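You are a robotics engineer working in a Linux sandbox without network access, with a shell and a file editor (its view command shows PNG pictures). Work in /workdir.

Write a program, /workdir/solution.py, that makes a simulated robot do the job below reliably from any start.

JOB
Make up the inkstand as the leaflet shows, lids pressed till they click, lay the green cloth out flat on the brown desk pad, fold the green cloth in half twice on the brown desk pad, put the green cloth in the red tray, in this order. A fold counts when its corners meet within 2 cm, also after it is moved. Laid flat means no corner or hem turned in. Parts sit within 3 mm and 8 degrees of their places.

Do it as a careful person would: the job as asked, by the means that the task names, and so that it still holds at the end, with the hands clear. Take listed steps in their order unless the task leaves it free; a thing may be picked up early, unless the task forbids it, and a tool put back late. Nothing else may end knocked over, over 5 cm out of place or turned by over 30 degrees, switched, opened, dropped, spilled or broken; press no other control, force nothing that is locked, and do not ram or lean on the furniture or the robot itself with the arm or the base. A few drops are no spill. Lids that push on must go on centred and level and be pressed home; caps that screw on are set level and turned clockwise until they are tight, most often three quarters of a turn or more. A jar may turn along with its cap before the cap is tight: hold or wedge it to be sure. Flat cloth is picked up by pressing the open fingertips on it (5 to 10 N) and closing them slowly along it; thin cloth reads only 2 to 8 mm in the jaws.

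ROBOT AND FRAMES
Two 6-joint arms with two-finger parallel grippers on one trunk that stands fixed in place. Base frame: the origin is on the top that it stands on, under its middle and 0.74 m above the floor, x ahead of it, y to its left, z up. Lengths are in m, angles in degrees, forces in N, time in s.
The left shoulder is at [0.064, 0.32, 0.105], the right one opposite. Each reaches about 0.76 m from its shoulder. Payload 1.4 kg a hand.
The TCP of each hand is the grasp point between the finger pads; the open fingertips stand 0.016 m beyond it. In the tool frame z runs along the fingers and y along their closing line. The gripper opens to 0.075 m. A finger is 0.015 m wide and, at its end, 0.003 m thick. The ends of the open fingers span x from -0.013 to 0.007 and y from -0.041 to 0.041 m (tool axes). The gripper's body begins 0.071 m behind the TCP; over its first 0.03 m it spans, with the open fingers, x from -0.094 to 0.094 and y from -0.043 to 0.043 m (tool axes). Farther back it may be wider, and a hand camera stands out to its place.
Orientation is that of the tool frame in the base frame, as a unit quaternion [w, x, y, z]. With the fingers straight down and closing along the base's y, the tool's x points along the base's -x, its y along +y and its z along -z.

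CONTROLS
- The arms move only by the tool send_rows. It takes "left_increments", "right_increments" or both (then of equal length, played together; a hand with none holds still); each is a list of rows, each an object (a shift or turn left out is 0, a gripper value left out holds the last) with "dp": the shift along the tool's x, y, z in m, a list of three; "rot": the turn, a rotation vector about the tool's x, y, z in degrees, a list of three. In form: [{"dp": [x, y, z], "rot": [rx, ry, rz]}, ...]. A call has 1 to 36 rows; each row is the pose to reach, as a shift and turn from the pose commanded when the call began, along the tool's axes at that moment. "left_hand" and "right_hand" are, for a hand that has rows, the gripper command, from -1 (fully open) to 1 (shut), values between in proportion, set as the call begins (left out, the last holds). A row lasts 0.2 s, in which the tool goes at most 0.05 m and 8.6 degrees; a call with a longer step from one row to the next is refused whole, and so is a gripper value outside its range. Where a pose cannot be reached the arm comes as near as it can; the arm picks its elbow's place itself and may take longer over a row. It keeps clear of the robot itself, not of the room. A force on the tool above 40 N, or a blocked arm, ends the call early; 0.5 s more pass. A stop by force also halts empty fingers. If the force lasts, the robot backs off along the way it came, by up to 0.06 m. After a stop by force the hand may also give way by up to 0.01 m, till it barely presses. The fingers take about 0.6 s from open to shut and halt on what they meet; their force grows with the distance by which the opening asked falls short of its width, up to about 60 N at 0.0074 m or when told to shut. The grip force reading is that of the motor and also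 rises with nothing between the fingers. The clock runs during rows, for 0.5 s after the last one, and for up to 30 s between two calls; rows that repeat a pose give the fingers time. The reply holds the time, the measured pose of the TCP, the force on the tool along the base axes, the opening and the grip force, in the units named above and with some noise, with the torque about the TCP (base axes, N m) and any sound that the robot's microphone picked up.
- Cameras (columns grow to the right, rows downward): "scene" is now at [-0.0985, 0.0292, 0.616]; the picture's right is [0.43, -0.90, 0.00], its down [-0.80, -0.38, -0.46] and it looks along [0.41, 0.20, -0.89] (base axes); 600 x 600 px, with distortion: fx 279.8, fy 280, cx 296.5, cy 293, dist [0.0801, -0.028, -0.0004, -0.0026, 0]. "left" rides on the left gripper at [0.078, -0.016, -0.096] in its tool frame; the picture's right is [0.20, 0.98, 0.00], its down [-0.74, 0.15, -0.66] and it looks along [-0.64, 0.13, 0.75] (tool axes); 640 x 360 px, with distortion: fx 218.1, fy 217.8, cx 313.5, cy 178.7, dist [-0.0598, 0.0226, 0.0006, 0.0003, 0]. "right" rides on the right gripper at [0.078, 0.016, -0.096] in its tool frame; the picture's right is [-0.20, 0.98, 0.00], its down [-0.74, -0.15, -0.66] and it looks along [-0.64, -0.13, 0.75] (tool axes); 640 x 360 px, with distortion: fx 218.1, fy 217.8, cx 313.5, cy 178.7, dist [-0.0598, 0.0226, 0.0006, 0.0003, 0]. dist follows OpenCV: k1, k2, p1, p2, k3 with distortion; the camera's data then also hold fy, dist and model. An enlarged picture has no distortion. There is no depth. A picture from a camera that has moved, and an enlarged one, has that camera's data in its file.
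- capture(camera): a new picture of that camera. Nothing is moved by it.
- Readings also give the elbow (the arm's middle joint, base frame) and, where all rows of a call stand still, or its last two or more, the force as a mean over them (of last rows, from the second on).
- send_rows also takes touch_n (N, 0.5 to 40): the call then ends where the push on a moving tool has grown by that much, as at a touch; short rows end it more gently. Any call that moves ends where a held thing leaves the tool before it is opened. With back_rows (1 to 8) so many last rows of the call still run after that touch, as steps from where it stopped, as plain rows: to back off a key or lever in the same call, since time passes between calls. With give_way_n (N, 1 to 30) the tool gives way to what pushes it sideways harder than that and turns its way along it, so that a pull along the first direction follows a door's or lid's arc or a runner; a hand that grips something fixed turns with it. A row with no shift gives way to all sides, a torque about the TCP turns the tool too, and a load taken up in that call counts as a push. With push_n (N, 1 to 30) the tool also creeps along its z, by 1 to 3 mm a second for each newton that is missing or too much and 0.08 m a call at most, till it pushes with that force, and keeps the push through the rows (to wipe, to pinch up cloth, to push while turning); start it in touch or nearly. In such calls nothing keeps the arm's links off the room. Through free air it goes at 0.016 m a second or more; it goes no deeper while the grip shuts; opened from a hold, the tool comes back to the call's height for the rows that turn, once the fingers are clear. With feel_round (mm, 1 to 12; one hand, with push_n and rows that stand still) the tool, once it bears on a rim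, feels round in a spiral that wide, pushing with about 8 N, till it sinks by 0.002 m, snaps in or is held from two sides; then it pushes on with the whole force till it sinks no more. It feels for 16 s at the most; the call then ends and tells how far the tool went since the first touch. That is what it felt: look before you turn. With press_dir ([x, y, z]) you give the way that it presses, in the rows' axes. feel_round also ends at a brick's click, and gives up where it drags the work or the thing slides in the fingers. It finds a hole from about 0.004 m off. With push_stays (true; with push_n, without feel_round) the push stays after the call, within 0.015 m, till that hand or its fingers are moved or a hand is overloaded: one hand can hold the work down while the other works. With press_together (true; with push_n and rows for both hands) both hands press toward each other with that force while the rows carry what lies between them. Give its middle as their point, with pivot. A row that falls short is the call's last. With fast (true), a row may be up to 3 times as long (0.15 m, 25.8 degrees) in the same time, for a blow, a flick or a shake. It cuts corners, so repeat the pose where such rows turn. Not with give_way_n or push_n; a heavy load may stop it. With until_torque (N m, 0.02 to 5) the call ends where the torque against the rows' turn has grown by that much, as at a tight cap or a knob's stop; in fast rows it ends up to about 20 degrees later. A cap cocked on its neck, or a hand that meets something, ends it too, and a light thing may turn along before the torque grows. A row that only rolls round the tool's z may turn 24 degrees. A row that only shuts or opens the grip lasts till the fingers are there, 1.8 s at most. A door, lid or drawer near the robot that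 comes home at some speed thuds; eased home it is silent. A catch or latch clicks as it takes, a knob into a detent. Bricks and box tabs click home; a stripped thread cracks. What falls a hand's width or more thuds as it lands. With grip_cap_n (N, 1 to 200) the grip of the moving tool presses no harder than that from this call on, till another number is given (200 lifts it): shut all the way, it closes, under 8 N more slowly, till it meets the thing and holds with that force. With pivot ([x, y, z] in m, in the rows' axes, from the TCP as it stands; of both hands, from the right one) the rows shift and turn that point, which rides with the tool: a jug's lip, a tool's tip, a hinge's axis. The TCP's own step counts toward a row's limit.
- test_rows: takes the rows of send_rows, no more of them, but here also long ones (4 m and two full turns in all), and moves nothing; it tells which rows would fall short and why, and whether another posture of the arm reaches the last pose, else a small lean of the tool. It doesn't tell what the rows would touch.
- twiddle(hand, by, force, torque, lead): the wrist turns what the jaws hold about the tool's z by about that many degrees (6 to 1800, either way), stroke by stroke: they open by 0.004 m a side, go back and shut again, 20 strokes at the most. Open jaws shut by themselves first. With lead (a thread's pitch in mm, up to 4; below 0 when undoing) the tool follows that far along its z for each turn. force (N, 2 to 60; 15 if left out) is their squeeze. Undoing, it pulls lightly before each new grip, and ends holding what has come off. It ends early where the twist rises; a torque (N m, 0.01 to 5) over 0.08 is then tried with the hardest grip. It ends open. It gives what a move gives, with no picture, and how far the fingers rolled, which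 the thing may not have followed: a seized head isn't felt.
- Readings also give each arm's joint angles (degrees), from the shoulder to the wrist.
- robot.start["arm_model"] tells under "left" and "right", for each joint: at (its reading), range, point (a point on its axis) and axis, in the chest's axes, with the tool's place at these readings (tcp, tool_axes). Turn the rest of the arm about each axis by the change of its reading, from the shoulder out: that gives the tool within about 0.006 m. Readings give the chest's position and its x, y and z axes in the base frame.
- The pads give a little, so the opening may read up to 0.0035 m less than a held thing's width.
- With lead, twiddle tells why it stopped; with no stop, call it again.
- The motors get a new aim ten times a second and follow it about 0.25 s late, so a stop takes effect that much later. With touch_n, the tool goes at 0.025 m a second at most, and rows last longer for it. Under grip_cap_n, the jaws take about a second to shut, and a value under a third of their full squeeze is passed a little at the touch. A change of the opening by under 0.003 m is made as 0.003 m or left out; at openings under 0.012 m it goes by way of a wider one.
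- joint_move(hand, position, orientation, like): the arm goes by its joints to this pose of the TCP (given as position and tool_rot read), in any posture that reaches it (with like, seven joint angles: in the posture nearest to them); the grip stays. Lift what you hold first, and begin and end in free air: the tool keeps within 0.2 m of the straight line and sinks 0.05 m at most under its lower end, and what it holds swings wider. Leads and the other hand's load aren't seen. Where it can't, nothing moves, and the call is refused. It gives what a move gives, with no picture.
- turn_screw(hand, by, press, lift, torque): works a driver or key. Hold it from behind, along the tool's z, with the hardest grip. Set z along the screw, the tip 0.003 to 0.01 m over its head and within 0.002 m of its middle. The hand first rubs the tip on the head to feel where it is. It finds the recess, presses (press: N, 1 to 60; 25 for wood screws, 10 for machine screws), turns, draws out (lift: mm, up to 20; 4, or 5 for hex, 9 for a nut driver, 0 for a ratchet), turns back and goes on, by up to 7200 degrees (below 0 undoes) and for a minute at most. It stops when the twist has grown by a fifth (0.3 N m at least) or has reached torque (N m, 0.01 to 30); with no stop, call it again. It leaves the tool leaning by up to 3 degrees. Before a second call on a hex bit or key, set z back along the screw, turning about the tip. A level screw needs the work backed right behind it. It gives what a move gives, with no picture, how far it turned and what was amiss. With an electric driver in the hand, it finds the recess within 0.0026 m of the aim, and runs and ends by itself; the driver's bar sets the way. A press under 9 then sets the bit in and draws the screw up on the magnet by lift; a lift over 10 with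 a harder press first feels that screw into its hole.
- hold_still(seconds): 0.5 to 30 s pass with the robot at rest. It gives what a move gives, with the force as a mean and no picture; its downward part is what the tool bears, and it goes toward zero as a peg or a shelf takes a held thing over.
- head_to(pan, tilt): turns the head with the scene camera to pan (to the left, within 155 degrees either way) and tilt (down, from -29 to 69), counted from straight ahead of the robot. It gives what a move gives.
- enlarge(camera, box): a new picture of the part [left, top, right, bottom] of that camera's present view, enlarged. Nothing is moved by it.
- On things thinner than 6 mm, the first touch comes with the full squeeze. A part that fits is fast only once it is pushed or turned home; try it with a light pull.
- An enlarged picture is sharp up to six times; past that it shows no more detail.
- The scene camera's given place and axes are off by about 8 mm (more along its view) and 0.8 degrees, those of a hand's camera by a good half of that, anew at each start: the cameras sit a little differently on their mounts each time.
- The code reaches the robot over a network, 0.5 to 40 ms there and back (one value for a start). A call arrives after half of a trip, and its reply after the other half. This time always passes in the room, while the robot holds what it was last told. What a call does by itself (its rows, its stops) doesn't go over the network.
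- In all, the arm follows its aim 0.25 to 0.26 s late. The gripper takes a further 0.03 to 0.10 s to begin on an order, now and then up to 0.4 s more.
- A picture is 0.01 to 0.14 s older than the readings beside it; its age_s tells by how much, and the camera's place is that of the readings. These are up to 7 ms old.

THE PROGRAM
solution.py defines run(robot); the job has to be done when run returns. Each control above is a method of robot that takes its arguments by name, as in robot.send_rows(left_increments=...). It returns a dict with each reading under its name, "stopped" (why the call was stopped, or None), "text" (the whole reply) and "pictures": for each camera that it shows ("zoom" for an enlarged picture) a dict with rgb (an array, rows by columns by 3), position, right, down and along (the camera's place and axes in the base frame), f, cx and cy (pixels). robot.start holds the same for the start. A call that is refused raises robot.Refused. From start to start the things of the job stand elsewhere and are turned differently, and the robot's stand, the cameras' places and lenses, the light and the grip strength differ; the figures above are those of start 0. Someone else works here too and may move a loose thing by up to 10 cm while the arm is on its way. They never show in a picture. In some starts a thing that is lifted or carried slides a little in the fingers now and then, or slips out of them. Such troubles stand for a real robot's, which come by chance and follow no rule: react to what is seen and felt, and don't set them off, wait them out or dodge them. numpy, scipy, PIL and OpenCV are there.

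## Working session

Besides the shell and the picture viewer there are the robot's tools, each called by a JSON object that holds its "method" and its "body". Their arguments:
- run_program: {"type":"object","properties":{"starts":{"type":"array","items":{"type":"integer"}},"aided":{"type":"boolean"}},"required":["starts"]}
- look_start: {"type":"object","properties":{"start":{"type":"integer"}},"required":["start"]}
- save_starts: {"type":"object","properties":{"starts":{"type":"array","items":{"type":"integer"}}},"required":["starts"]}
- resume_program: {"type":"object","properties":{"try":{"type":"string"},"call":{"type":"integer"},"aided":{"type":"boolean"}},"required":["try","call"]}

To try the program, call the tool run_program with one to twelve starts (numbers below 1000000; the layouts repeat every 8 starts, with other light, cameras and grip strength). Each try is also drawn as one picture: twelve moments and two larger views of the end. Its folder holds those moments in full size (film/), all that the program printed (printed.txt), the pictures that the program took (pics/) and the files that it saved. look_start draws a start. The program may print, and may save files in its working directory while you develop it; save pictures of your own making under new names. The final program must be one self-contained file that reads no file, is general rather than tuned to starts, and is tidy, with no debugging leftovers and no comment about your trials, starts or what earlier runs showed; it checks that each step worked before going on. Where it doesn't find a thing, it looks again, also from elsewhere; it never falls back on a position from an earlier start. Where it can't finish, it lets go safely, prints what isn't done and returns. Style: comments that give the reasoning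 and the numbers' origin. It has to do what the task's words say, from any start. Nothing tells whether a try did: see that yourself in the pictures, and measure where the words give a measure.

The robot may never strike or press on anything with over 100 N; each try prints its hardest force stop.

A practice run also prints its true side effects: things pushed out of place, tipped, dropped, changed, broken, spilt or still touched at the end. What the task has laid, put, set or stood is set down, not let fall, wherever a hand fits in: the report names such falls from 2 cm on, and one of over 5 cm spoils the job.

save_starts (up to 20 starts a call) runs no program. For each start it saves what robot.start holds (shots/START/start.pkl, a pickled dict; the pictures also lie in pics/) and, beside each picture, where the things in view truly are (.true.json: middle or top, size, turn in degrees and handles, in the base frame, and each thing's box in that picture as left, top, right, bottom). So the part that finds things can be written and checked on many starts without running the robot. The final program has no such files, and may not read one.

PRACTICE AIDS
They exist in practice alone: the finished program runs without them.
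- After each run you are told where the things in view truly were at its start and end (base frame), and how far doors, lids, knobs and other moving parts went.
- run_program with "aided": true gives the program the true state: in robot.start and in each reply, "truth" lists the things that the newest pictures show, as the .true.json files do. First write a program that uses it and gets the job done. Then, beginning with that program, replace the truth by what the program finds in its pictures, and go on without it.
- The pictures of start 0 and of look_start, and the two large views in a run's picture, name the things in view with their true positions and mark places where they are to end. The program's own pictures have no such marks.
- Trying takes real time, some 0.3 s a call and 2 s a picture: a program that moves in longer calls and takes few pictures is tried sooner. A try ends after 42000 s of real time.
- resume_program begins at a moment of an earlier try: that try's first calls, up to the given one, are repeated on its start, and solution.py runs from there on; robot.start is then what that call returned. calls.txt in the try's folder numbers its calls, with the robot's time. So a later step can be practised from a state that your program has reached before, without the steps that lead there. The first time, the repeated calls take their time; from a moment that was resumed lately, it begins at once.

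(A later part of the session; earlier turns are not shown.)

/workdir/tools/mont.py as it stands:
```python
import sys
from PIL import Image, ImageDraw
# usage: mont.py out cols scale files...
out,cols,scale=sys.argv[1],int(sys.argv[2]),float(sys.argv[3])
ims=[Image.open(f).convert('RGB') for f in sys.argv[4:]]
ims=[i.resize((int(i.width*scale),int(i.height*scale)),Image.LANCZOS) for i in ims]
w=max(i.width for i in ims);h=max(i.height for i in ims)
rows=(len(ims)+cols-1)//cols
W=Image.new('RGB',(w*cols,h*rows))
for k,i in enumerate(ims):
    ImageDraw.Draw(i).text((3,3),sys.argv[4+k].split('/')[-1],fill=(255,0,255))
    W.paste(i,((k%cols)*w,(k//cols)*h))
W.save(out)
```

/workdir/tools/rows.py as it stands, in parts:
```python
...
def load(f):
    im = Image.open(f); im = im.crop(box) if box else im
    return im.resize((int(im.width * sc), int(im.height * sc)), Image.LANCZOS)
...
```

```bash
cd /workdir; for s in 24 25 26 27 28 29 30 31 32 33 34 35; do echo "$s: $(grep -E 'learn (pad|base)' runs/077_start$s/log.txt | awk '{printf "%s%s/%s/%s ", substr($6,1,1),$8,$10,$12}')"; done; grep -h -E "skip|no fing" runs/077_start*/log.txt | cut -c1-100; ls runs/077_start29/
```

```text
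24: p140/0.84/1.3 p141/0.70/1.1 p102/0.66/2.3 p111/0.99/2.0 p88/1.00/1.5 p92/1.00/3.3 p110/1.00/1.8 p92/0.91/1.2 p99/0.87/1.7 p97/1.00/1.2 p69/1.00/1.0 p96/0.98/1.6 b218/1.00/2.6 b173/1.00/3.2 b164/1.00/2.1 b107/1.00/2.2 
25: p143/0.87/1.2 p154/0.74/1.3 p113/0.72/2.1 p115/0.99/1.6 p96/1.00/1.1 p83/1.00/1.0 p105/1.00/0.8 p93/0.85/0.8 p96/0.88/1.9 p92/0.99/1.3 p67/1.00/0.8 p98/1.00/1.7 b198/0.99/4.2 b167/1.00/4.0 b172/0.99/3.2 b103/1.00/2.8 
26: p115/0.78/1.5 p114/0.60/0.7 p103/0.66/0.7 p93/0.97/1.0 p73/1.00/0.7 p90/0.99/2.8 p110/0.93/1.1 p102/0.89/0.7 p82/0.80/3.1 p78/0.89/0.9 p68/1.00/1.6 p103/1.00/2.1 b209/1.00/6.2 b172/1.00/6.5 b168/0.98/4.3 b106/1.00/4.4 
27: p147/0.84/0.7 p127/0.69/1.2 p83/0.55/1.4 p119/0.97/0.9 p96/1.00/1.6 p92/1.00/2.2 p111/0.99/1.4 p93/0.86/1.8 p99/0.86/3.0 p97/1.00/3.1 p71/1.00/0.9 b221/1.00/3.4 b179/1.00/3.9 b163/1.00/2.9 b111/1.00/3.4 
28: p96/0.64/1.1 p108/0.59/0.8 p90/0.60/0.9 p93/0.96/0.7 p76/1.00/0.6 p62/0.78/0.8 p70/1.00/1.2 p85/0.84/1.2 p75/0.83/3.4 p78/1.00/1.2 p54/0.98/1.9 p71/1.00/1.8 b178/1.00/5.9 b174/1.00/5.2 b207/1.00/4.5 b109/1.00/2.8 
29: p119/0.80/0.6 p144/0.71/1.2 p84/0.54/1.0 p76/0.96/0.4 p64/1.02/0.6 p76/0.99/1.7 p83/1.00/0.8 p85/0.77/3.1 p65/0.59/7.4 p92/1.00/8.8 p62/0.87/5.8 p51/0.49/1.0 b220/1.00/10.5 b175/1.00/9.4 b164/0.99/8.3 b106/1.00/9.3 
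30: p133/0.84/1.9 p124/0.66/0.9 p96/0.70/1.0 p100/0.94/0.4 p82/1.00/1.2 p81/1.01/2.0 p104/1.00/0.8 p106/0.88/1.7 p91/0.85/2.1 p91/1.00/0.7 p68/1.00/0.8 p98/1.00/2.2 b207/1.00/4.1 b173/1.00/4.8 b165/1.00/3.5 b106/1.00/2.2 
31: p124/0.87/1.1 p139/0.73/1.0 p95/0.62/1.4 p89/1.00/0.7 p70/1.00/0.4 p74/1.00/1.1 p78/1.00/0.6 p113/0.89/0.4 p106/0.88/1.7 p101/1.00/1.2 p70/0.93/1.1 p76/0.97/1.6 b191/1.00/2.7 b183/1.00/2.7 b216/1.00/1.8 b116/1.00/2.2 
32: p146/0.89/0.8 p150/0.75/1.0 p115/0.70/2.3 p106/0.99/1.2 p90/1.00/1.3 p90/1.00/1.9 p107/1.00/0.7 p96/0.86/1.5 p97/0.86/2.8 p97/1.00/3.7 p69/1.00/0.7 p95/1.00/1.5 b216/1.00/2.4 b172/1.00/3.7 b165/1.00/2.5 b106/1.00/2.0 
33: p143/0.89/1.9 p150/0.72/1.5 p113/0.69/2.1 p112/1.00/2.2 p96/1.00/0.9 p85/1.00/2.9 p103/1.00/3.7 p97/0.86/0.4 p100/0.87/1.4 p102/1.00/1.3 p74/1.00/0.8 p104/1.00/1.8 b209/1.00/3.4 b172/1.00/4.3 b176/0.98/2.8 b106/1.00/2.4 
34: p91/0.75/1.8 p127/0.64/0.9 p73/0.50/1.4 p89/1.00/0.9 p74/1.00/0.7 p86/1.00/1.3 p99/0.93/0.9 p101/0.84/1.2 p88/0.81/2.4 p86/0.92/1.4 p76/0.99/2.0 p106/1.00/2.8 b213/1.00/5.8 b178/1.00/5.8 b172/0.97/4.1 b114/1.00/4.4 
35: p143/0.87/0.5 p133/0.72/1.3 p110/0.73/2.3 p122/0.99/1.0 p97/1.00/1.5 p92/0.99/2.1 p106/1.00/1.2 p93/0.86/2.0 p97/0.86/2.5 p85/0.90/2.5 p70/1.00/1.1 b220/1.00/3.4 b175/1.00/3.5 b154/1.00/2.9 b108/1.00/3.2 
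[16 16s] no fingertips
[16 16s] no fingertips
[51 64s] skip view 0.11 0.09 0.16 0.010605373523752348
[16 16s] no fingertips
[37 45s] no fingertips
[45 57s] skip view 0.11 0.09 0.16 0.004688632659192393
calls.txt
d001_pad.jpg
d002_learn.jpg
d003_learn.jpg
d004_learn.jpg
d005_learn.jpg
d006_learn.jpg
d007_learn.jpg
d008_learn.jpg
d009_learn.jpg
d010_learn.jpg
d011_learn.jpg
d012_learn.jpg
d013_learn.jpg
d014_base.jpg
d015_base.jpg
d016_base.jpg
d017_learn.jpg
d018_learn.jpg
d019_learn.jpg
d020_learn.jpg
d021_unseen.jpg
d022_survey.jpg
d023_unseen.jpg
d024_survey.jpg
d025_unseen.jpg
d026_survey.jpg
d027_trouble.jpg
film
film.png
log.txt
mark_cal.pkl
mark_ink85.pkl
pics
printed.txt
solution.py
```

```bash
cd /workdir && cat src/b_see.py
```

```text
# ---------------------------------------------------------------- pictures

class View:
    """A picture with its camera; the columns of R are the picture's right, down and along."""

    def __init__(self, picture):
        self.rgb = np.asarray(picture['rgb'], np.float32)
        self.size = np.array(self.rgb.shape[1::-1])
        u, _, v = np.linalg.svd(np.array([picture['right'], picture['down'], picture['along']], float).T)
        self.p, self.R = np.array(picture['position'], float), u @ v
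        self.f = np.array([picture['f'], picture.get('fy', picture['f'])], float)
        self.c = np.array([picture['cx'], picture['cy']], float) - 0.5  # count from pixel centres
        self.dist = np.array(picture.get('dist', np.zeros(5)), float)
        self.lens = np.zeros(3)  # errors of the given lens data: scale, and centre in radians

    def moved(self, p, R, lens=None):
        view = copy.copy(self)
        view.p, view.R, view.lens = p, R, self.lens if lens is None else lens
        return view

    def pixels(self, D):
        """Pixels of points that are given in the camera's own axes."""
        xy = D[..., :2] / np.maximum(D[..., 2:], 0.005) * (1 + self.lens[0]) + self.lens[1:]
        if self.dist.any():
            k1, k2, p1, p2, _ = self.dist
            x, y = xy[..., 0], xy[..., 1]
            r2 = np.minimum(x * x + y * y, 3.5)  # the polynomial holds only within the picture
            s = 1 + k1 * r2 + k2 * r2 * r2
            xy = np.stack([x * s + 2 * p1 * x * y + p2 * (r2 + 2 * x * x),
                           y * s + p1 * (r2 + 2 * y * y) + 2 * p2 * x * y], -1)
        return xy * self.f + self.c

    def project(self, points):
        return self.pixels((np.asarray(points, float) - self.p) @ self.R)

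    def rays(self, uv):
        uv = np.asarray(uv, float)
        D = at((uv - self.c) / self.f, 1.0)
        for _ in range(8 if self.dist.any() else 2):
            D[..., :2] += (uv - self.pixels(D)) / self.f
        return unit(D) @ self.R.T

    def on_level(self, uv, z):
        """Where the rays through these pixels come down to the height z."""
        d = self.rays(uv)
        return self.p + d * ((z - self.p[2]) / np.minimum(d[..., 2], -1e-3))[..., None]

    def inside(self, uv, border=3):
        return ((uv > border) & (uv < self.size - 1 - border)).all(-1)


def sample(image, uv):
    """Bilinear lookup of an image at an array of pixels."""
    flat = np.clip(np.asarray(uv, np.float32).reshape(-1, 2), -1e4, 1e4)
    table = np.pad(flat, ((0, -len(flat) % 1024), (0, 0))).reshape(-1, 1024, 2)
    out = cv2.remap(image, table, None, cv2.INTER_LINEAR, borderMode=cv2.BORDER_REPLICATE)
    return out.reshape((-1,) + image.shape[2:])[:len(flat)].reshape(np.shape(uv)[:-1] + image.shape[2:])


def blur(image, sigma):
    return cv2.GaussianBlur(np.asarray(image, np.float32), (0, 0), sigma)


def hues(view, sigma=1.2):
    """Logarithms of red and blue over green, which shade and exposure leave nearly alone."""
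    logs = np.log(blur(view.rgb, sigma) + 3)
    return np.ascontiguousarray(logs[..., [0, 2]] - logs[..., 1:2])


def commonest(values, width):
    """The middle of the densest cluster among some points."""
    values = values[::1 + len(values) // 800]
    near = cdist(values, values) < width
    return values[near[near.sum(1).argmax()]].mean(0)


def grown(mask, pixels):
    return cv2.distanceTransform((~mask).astype(np.uint8), cv2.DIST_L2, 5) <= pixels


def opened(mask, pixels):
    """A mask without its parts that are thinner than twice this many pixels."""
    return grown(~grown(~mask, pixels), pixels)


def largest(mask, weight):
    labels, count = ndimage.label(mask)
    return labels == 1 + np.argmax(np.bincount(labels.ravel(), weight.ravel())[1:]) if count else mask


def silhouette(view, points):
    """The pixels that the convex hull of these points covers."""
    mask, uv = np.zeros(view.rgb.shape[:2], np.uint8), view.project(points).reshape(-1, 2)
    cv2.fillConvexPoly(mask, cv2.convexHull(np.round(np.clip(uv, -9999, 9999)).astype(np.int32)), 1)
    return mask > 0


class Plan:
    """A grid over the desk; the first index runs along x, the second along y."""

    def __init__(self, low, high, cell):
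        self.low, self.cell = np.array(low, float), cell
        self.xy = np.stack(np.meshgrid(*(np.arange(a, b, cell) for a, b in zip(low, high)), indexing='ij'), -1)

    def picture(self, view, z):
        """The level z as the view shows it, seen from straight above, and which cells are in view."""
        uv = view.project(at(self.xy, z))
        return sample(view.rgb, uv), view.inside(uv)

    def pixel(self, xy):
        return ((np.asarray(xy)[..., :2] - self.low) / self.cell)[..., ::-1]

    def place(self, pixel):
        return np.asarray(pixel, float)[..., ::-1] * self.cell + self.low


# An outline is an array (n, 2, 3) of edge elements: a point and one a hair further along the edge.
# Seen from above, the surface that the outline belongs to lies on its left.

def segment(a, b, n):
    a, b = np.asarray(a, float), np.asarray(b, float)
    points = a + (b - a) * ((np.arange(n) + 1) / (n + 1))[:, None]
    return np.stack([points, points + unit(b - a) * 1e-4], 1)


def polygon(corners, n):
    return np.concatenate([segment(a, b, n) for a, b in zip(corners, np.roll(corners, -1, 0))])


def rectangle(x, y, z, size_x, size_y):
    return at(np.array([[-1, -1], [1, -1], [1, 1], [-1, 1]]) * [size_x / 2, size_y / 2] + [x, y], z)


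def arc(x, y, z, radius, n, start=0.0, sweep=360.0):
    a = np.radians(start + sweep * (np.arange(n) + 0.5) / n)[:, None] + np.sign(sweep) * np.array([0, 1e-3])
    return at(np.stack([x + radius * np.cos(a), y + radius * np.sin(a)], -1), z)


def lathe(*profile):
    """Points on a round body whose profile is given as (radius, height) in mm."""
    return np.concatenate([arc(0, 0, z / 1000, radius / 1000, 48)[:, 0] for radius, z in profile])


def contour(body, uv, n):
    """The outline of a convex body, given as points together with their pixels in some picture."""
    hull = cv2.convexHull(uv.astype(np.float32), clockwise=True, returnPoints=False).ravel()
    hull = np.r_[hull, hull[0]]
    way = np.r_[0, np.cumsum(length(np.diff(uv[hull], axis=0)))]
    stops = way[-1] * ((np.arange(n)[:, None] + [0.5, 0.501]) / n)
    return np.stack([np.interp(stops, way, part) for part in body[hull].T], -1)


def normals(elements):
    """Unit vectors toward the left of edge elements in a picture."""
    t = unit(elements[..., 1, :] - elements[..., 0, :])
    return np.stack([t[..., 1], -t[..., 0]], -1)


def contrast(change, tint):
    """A change of colour as one number: along the tint, or its size where the tint is zero."""
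    return (change * tint).sum(-1) + 0.6 * length(change) * (length(tint) == 0)


def find_edges(view, elements, tint, reach, least):
    """Search across each element for its edge: the points, their normals and which were found."""
    n = normals(elements)
    s = np.arange(-reach - 1.5, reach + 1.51, 0.5)
    lines = elements[:, 0, None] + n[:, None] * s[:, None]
    along = n[:, None, ::-1] * [1, -1]
    # Lens blur mixes light, not grey values, so edges are located in squared values; the
    # logarithm then makes their strength independent of shadow and exposure.
    light = np.mean([sample(view.rgb, lines + k * along) for k in (-2, -1, 0, 1, 2)], 0) ** 2 + 100
    light = ndimage.gaussian_filter1d(light, 1.5, axis=1, mode='nearest')
    level = ndimage.uniform_filter1d(light, 41, axis=1, mode='nearest')
    rise = contrast((light[:, 2:] - light[:, :-2]) / (2 * level[:, 1:-1]), tint[..., None, :])
    s = s[1:-1]
    peak = np.zeros_like(rise)
    peak[:, 1:-1] = np.where((rise[:, 1:-1] >= rise[:, 2:]) & (rise[:, 1:-1] >= rise[:, :-2]), rise[:, 1:-1], 0)
    k = np.clip(np.argmax(peak * np.exp(-(s / reach) ** 2), 1), 1, len(s) - 2)
    i = np.arange(len(k))
    a, b, c = rise[i, k - 1], rise[i, k], rise[i, k + 1]
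    offset = s[k] + 0.5 * np.clip(0.5 * (a - c) / np.minimum(a - 2 * b + c, -1e-9), -1, 1)
    points = elements[:, 0] + n * offset[:, None]
    return points, n, (peak[i, k] > least) & view.inside(points)


class EdgeFit:
    """Lays an outline that depends on some unknowns onto the edges of a picture.

    outline(x) gives the edge elements in pixels; x0 and cov say what is known of x beforehand.
    hidden is an image that is 1 where something else is known to be in front.
    """

    def __init__(self, view, outline, x0, cov, tint, hidden, strong):
        self.view, self.outline, self.tint, self.hidden, self.strong = view, outline, tint, hidden, strong
        values, vectors = np.linalg.eigh(cov)
        self.x0, self.root = np.array(x0, float), vectors * np.sqrt(np.maximum(values, 1e-18))
        z = self.search()
        for reach in (6.0, 3.5, 2.5, 2.5):
            z = self.refine(z, reach)
        self.x, self.surprise = self.x0 + self.root @ z, float(length(z))
        self.found &= np.abs(self.misfit(self.x, True)) < 1.0
        self.count = int(self.found.sum())
        self.share = self.count / max(self.visible(outline(self.x)[:, 0]).sum(), 1)

    def visible(self, uv):
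        return self.view.inside(uv) & (sample(self.hidden, uv) < 0.5)

    def search(self):
        """Random search from coarse to fine, in units of the prior's standard deviations."""
        rng = np.random.default_rng(0)
        z, scale = np.zeros(len(self.x0)), 1.3
        while True:
            elements, J = jacobian(lambda w: self.outline(self.x0 + self.root @ w), z, np.full(len(z), 0.01))
            near = np.flatnonzero(self.view.inside(elements[:, 0], -40))
            if len(near) < 8:
                return z
            near = near[::1 + len(near) // 160]
            elements, J = elements[near], J[near, 0]
            spread = scale * np.median(np.sqrt((J ** 2).sum((1, 2))))
            if spread < 2.5:
                return z
            soft = min(max(spread / 7, 1.0), 8.0)
            image, across = np.log(blur(self.view.rgb, soft) + 10), normals(elements) * 1.5 * soft
            tries = z + scale * rng.normal(size=(2500, len(z))) * (np.arange(2500) > 0)[:, None]
            uv = elements[:, 0] + ((tries - z) @ J.reshape(-1, len(z)).T).reshape(len(tries), -1, 2)
            tint = self.tint if self.tint.ndim == 1 else self.tint[near]
            rise = np.tanh(contrast(sample(image, uv + across) - sample(image, uv - across), tint) / self.strong)
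            seen = self.visible(uv)
            score = (rise * seen).sum(1) / np.maximum(seen.sum(1), 0.8 * np.median(seen.sum(1)) + 1)
            # Keep only the part of the step that shows in the picture.
            flat, best = J.reshape(-1, len(z)), tries[score.argmax()]
            z = np.linalg.solve(flat.T @ flat + np.eye(len(z)) * len(flat) * (soft / 8) ** 2, flat.T @ (flat @ best))
            scale *= 0.45

    def refine(self, z, reach):
        elements = self.outline(self.x0 + self.root @ z)
        self.points, self.across, self.found = find_edges(self.view, elements, self.tint, reach, self.strong / 10)
        self.found &= self.visible(self.points)
        for _ in range(3):
            r, J = jacobian(lambda w: self.misfit(self.x0 + self.root @ w), z, np.full(len(z), 0.001))
            weight = 1 / (1 + (r / (reach / 5)) ** 2) / 0.5 ** 2  # an edge is good to half a pixel
            self.information = J.T @ (J * weight[:, None]) + np.eye(len(z))
            z = z - np.linalg.solve(self.information, J.T @ (r * weight) + z)
        return z

    def misfit(self, x, everywhere=False):
        """Pixels between the outline and the edges found."""
        r = ((self.outline(x)[:, 0] - self.points) * self.across).sum(1)
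        return r if everywhere else r[self.found]


def locate(view, outline, z, tint, strong, plan, yaws):
    """Search a plan for a level outline at the height z: its (x, y, yaw) and a score up to 1."""
    image, seen = plan.picture(view, z)
    image = contrast(np.log(blur(image, 1.0) + 10), tint).astype(np.float32)
    slope = np.dstack(np.gradient(image)) * 3 / strong
    size = np.maximum(length(slope), 1e-6)
    slope = (slope * (np.tanh(size) / size * seen)[..., None]).astype(np.float32)
    half = int(length(outline[:, 0, :2]).max() / plan.cell) + 2
    slope = np.pad(slope, ((half, half), (half, half), (0, 0)))
    best = (-1.0, None)
    for yaw in yaws:
        turned = placed(outline, (0, 0, yaw))[..., :2]
        cells = np.round(turned[:, 0] / plan.cell).astype(int) + half
        kernel = np.zeros((2 * half + 1, 2 * half + 1, 2), np.float32)
        np.add.at(kernel, (cells[:, 0], cells[:, 1]), -normals(turned) / len(cells))
        score = cv2.matchTemplate(slope, kernel, cv2.TM_CCORR)
        cell = np.unravel_index(score.argmax(), score.shape)
        if score[cell] > best[0]:
            best = (float(score[cell]), np.r_[plan.xy[cell], yaw])
    return best[1], best[0]
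```

```bash
cd /workdir && python3 tools/mont.py pics/m.png 2 1.2 runs/077_start29/d009_learn.jpg runs/077_start29/d01[0-3]_learn.jpg runs/077_start29/d017_learn.jpg; python3 - <<'E'
import pickle,numpy as np
np.set_printoptions(precision=1,suppress=True,linewidth=200)
for s in range(24,36):
    d=pickle.load(open('/workdir/runs/077_start%d/mark_cal.pkl'%s,'rb')); sl,x,pr,sd,cov=d['model']
    z=(x-pr)/sd
    print(s,'L',z[sl['left arm']],z[sl['left camera']],(x[sl['pad']]*[1000,1000,1]))
E
```

```text
24 L [ 0.4 -0.5 -0.2 -0.8  0.1  0.9 -0.2  0.3  0.7 -0.3  0.5 -0.2] [ 0.5 -0.1 -0.6 -0.9 -0.2  0.7  0.2  0.1  0.3] [207.7 217.9  -0.3]
25 L [-0.  -0.4 -0.1 -0.2  0.2 -0.  -0.1  0.2  0.4 -0.4  0.3 -0.1] [ 0.5 -0.6 -0.5 -1.3  0.5  1.1  0.3 -0.2 -0.2] [197.9 219.3  -0.1]
26 L [-0.4 -0.7  0.4  0.  -0.4 -0.8 -0.4  0.3  0.5  0.2 -0.4 -0.1] [-0.2 -0.4  0.3 -0.8 -0.5  0.7  0.6 -0.5  0. ] [200.9 209.9  -0.1]
27 L [ 0.3 -0.3 -0.5 -1.3  0.4  0.1 -0.3  0.1  0.4 -0.8 -0.1 -0.1] [ 0.1 -0.  -0.8 -0.3 -0.6  0.1  0.1 -0.4  0.1] [210.4 213.8  -0.1]
28 L [ 0.5 -0.5  0.4  0.3  1.1 -0.1 -0.3  0.3  0.5  0.5 -0.3 -0.2] [-0.8  0.1  0.4 -0.6 -0.7 -0.3  0.5 -0.   0. ] [201.  214.9  -0.1]
29 L [-1.4  2.6  0.3 -0.2 -0.4  0.1 -1.2  0.4  1.6  0.8 -1.8 -0.7] [ 1.2 -1.   1.  -0.7 -0.   0.8 -0.7 -0.4  0.2] [191.6 229.    0.7]
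30 L [-0.1 -0.4  0.3  1.   0.5  0.3 -0.6  0.6  1.1  1.  -0.6 -0.4] [-0.   0.4  0.7 -0.9 -0.4 -0.4  0.4  0.   0.3] [199.7 210.7   0.3]
31 L [-0.2 -0.3  0.2 -0.1 -0.2 -0.4 -0.3  0.3  0.5 -0.1 -0.3 -0.1] [ 0.3 -0.  -0.1  0.9 -0.2 -1.  -0.1 -0.1  0.2] [199.8 210.8  -0. ]
32 L [ 0.3 -0.3 -0.2 -0.8  0.1  0.9 -0.3  0.3  0.5 -0.7  0.1 -0. ] [-0.  -0.1  0.7 -0.9 -0.3  0.7  0.2 -0.3  0. ] [203.3 212.8  -0.3]
33 L [ 0.1 -0.3  0.  -0.2  0.2  0.1 -0.3  0.3  0.6 -0.2  0.1 -0.1] [-0.7  0.4  1.2 -0.3  1.3  0.6  0.3 -0.2  0.1] [200.2 216.5   0. ]
34 L [-0.5 -0.6  0.4  0.1 -0.4 -0.9 -0.8  0.5  0.5  0.5  0.5 -0.2] [ 0.2  0.2  0.7  0.3  0.4 -0.3  0.4 -0.2  0.3] [205.2 221.1   0.1]
35 L [-0.  -0.3 -0.4 -1.4  0.4  0.  -0.5  0.1  0.4 -1.1 -0.2  0. ] [-0.3 -0.3 -0.8 -0.8 -0.7  0.4 -0.1 -0.8  0.1] [206.7 213.9   0.1]
```

View /workdir/pics/m.png

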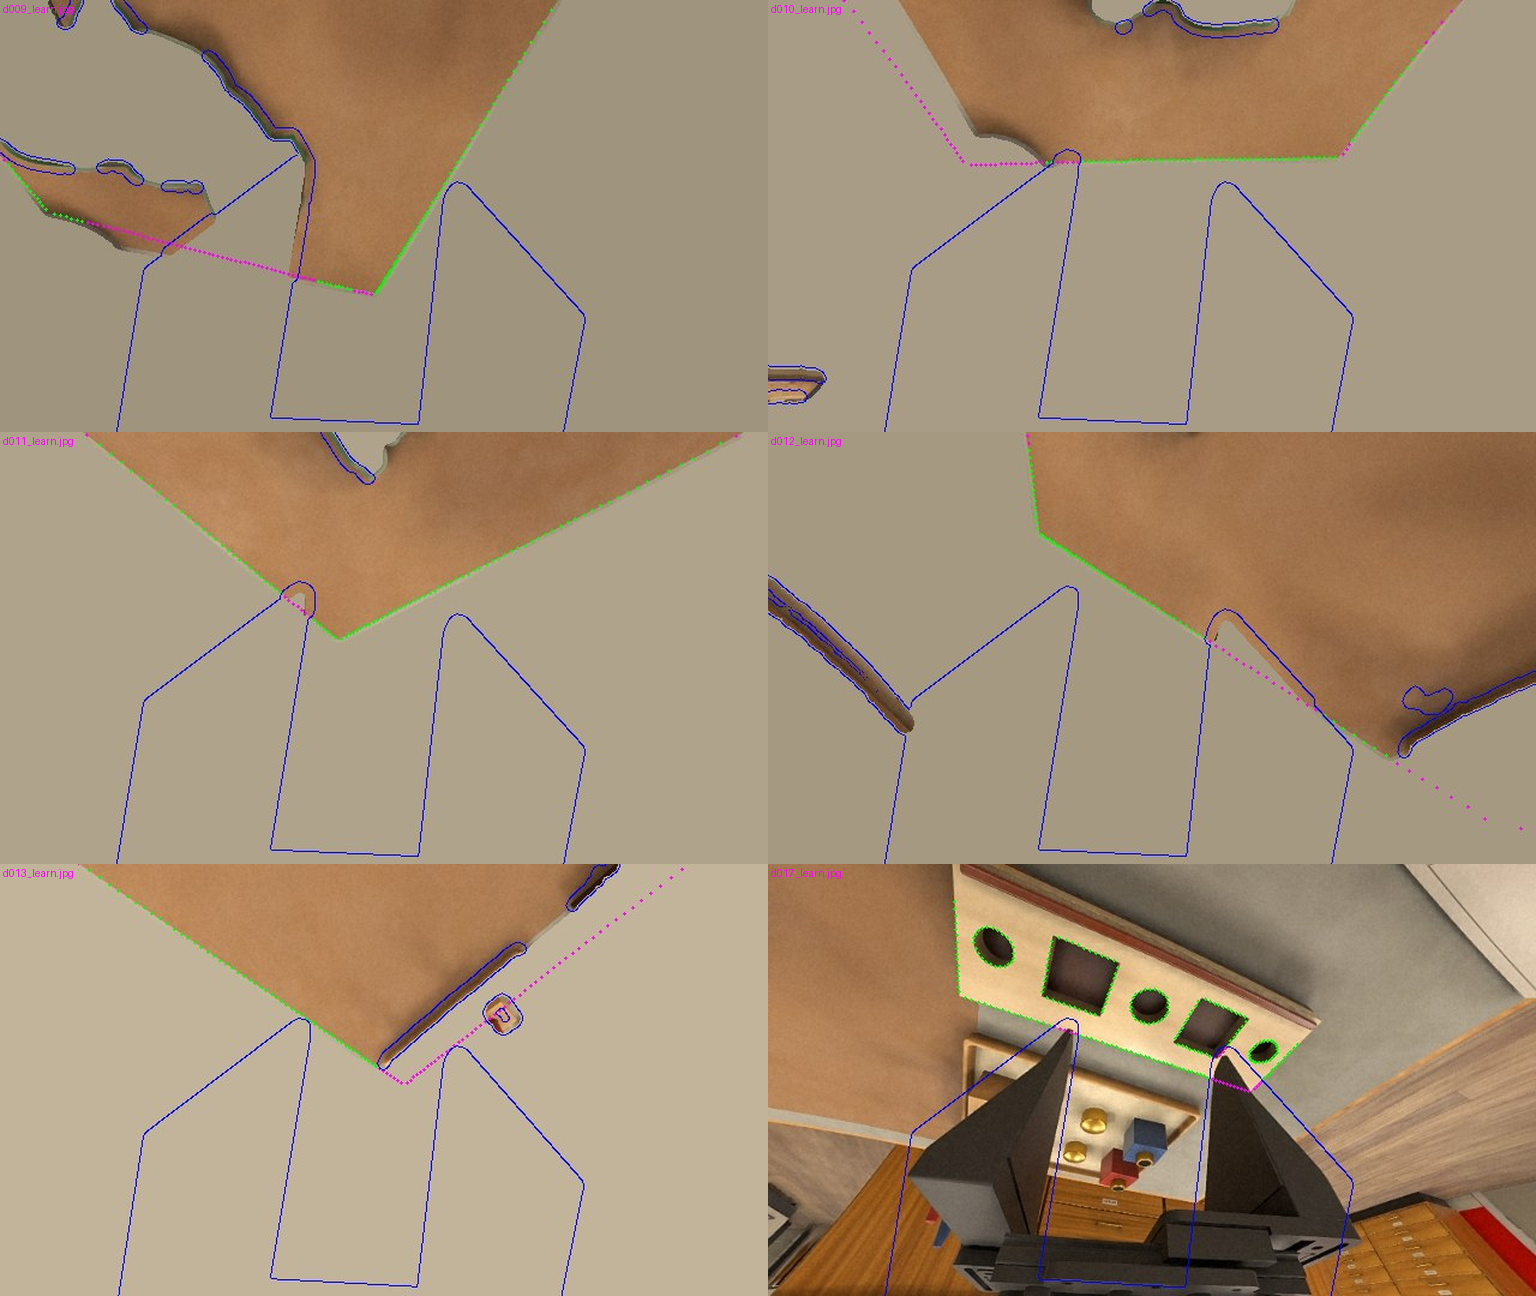

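```bash
cd /workdir && cat tools/replay.py | head -40; ls runs/077_start29/pics | head -60 | tr '\n' ' '; ls runs | tr '\n' ' ' | tail -c 900; nproc
```

```text
exec(open('/workdir/tools/lib.py').read())
os.system('rm -f /tmp/w/d*.jpg')
def LOG(*a): print(*a)
def replay(run):
    d = pickle.load(open('/workdir/runs/%s/mark_cal.pkl'%run, 'rb')); rig = Rig(Fake(d['start']))
    fs=[f for f in sorted(glob.glob('/workdir/runs/%s/pics/*.png'%run)) if '000_' not in f]
    rig.shoot=lambda *a: View(loadpic(fs.pop(0)))
    rig.head=rig.shoot()
    learn_pad(rig)
    for arm in (rig.right,rig.left):
        arm.grip=lambda *a,**k:None
        print('tips',learn_fingertips(arm))
        while arm.side in fs[0]: learn_from(arm,[PAD_MARK])
        print(rig.model[arm.side+' arm'].round(3))
    print('pad',rig.model['pad'], rig.model['head camera']/HEAD_CAMERA_SD)
    return rig
if __name__=='__main__':
    def DEBUG_FIT(name,fit,old=DEBUG_FIT):
        global LOG
        LOG=lambda *a:None
        old(name,fit); print('%d/%.2f/%.1f/%.2f'%(fit.count,fit.share,fit.surprise,fit.misfit(fit.x).std()),end=' ')
    for r in sys.argv[1:]:
        print('==',r); replay(r)
000_left.json 000_left.png 000_right.json 000_right.png 000_scene.json 000_scene.png 002_scene.json 002_scene.png 003_scene.json 003_scene.png 004_zoom.json 004_zoom.png 009_scene.json 009_scene.png 010_scene.json 010_scene.png 011_zoom.json 011_zoom.png 015_zoom.json 015_zoom.png 017_zoom.json 017_zoom.png 021_right.json 021_right.png 023_right.json 023_right.png 025_right.json 025_right.png 028_right.json 028_right.png 030_right.json 030_right.png 033_right.json 033_right.png 035_right.json 035_right.png 040_zoom.json 040_zoom.png 042_zoom.json 042_zoom.png 046_left.json 046_left.png 049_left.json 049_left.png 051_left.json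 051_left.png 054_left.json 054_left.png 056_left.json 056_left.png 060_left.json 060_left.png 063_left.json 063_left.png 065_left.json 065_left.png 068_left.json 068_left.png 070_left.json 070_left.png  049_start5 049_start6 049_start7 050_start0 051_start0 052_start0 053_start0 054_start0 055_start0 056_start0 057_start0 058_start0 059_start0 060_start0 061_start0 062_start0 063_start0 064_start0 065_start0 065_start2 065_start5 065_start6 066_start0 066_start2 066_start5 066_start6 067_start0 067_start11 067_start2 067_start5 067_start6 067_start9 068_start0 068_start1 068_start2 068_start3 068_start4 068_start5 069_start10 069_start11 069_start12 069_start13 069_start14 069_start15 069_start8 069_start9 070_start0 070_start1 070_start2 070_start3 070_start4 070_start5 071_start0 071_start1 072_start0 072_start1 073_start16 073_start17 073_start18 073_start19 073_start20 073_start21 073_start22 073_start23 074_start20 075_start20 076_start20 077_start24 077_start25 077_start26 077_start27 077_start28 077_start29 077_start30 077_start31 077_start32 077_start33 077_start34 077_start35 2
```

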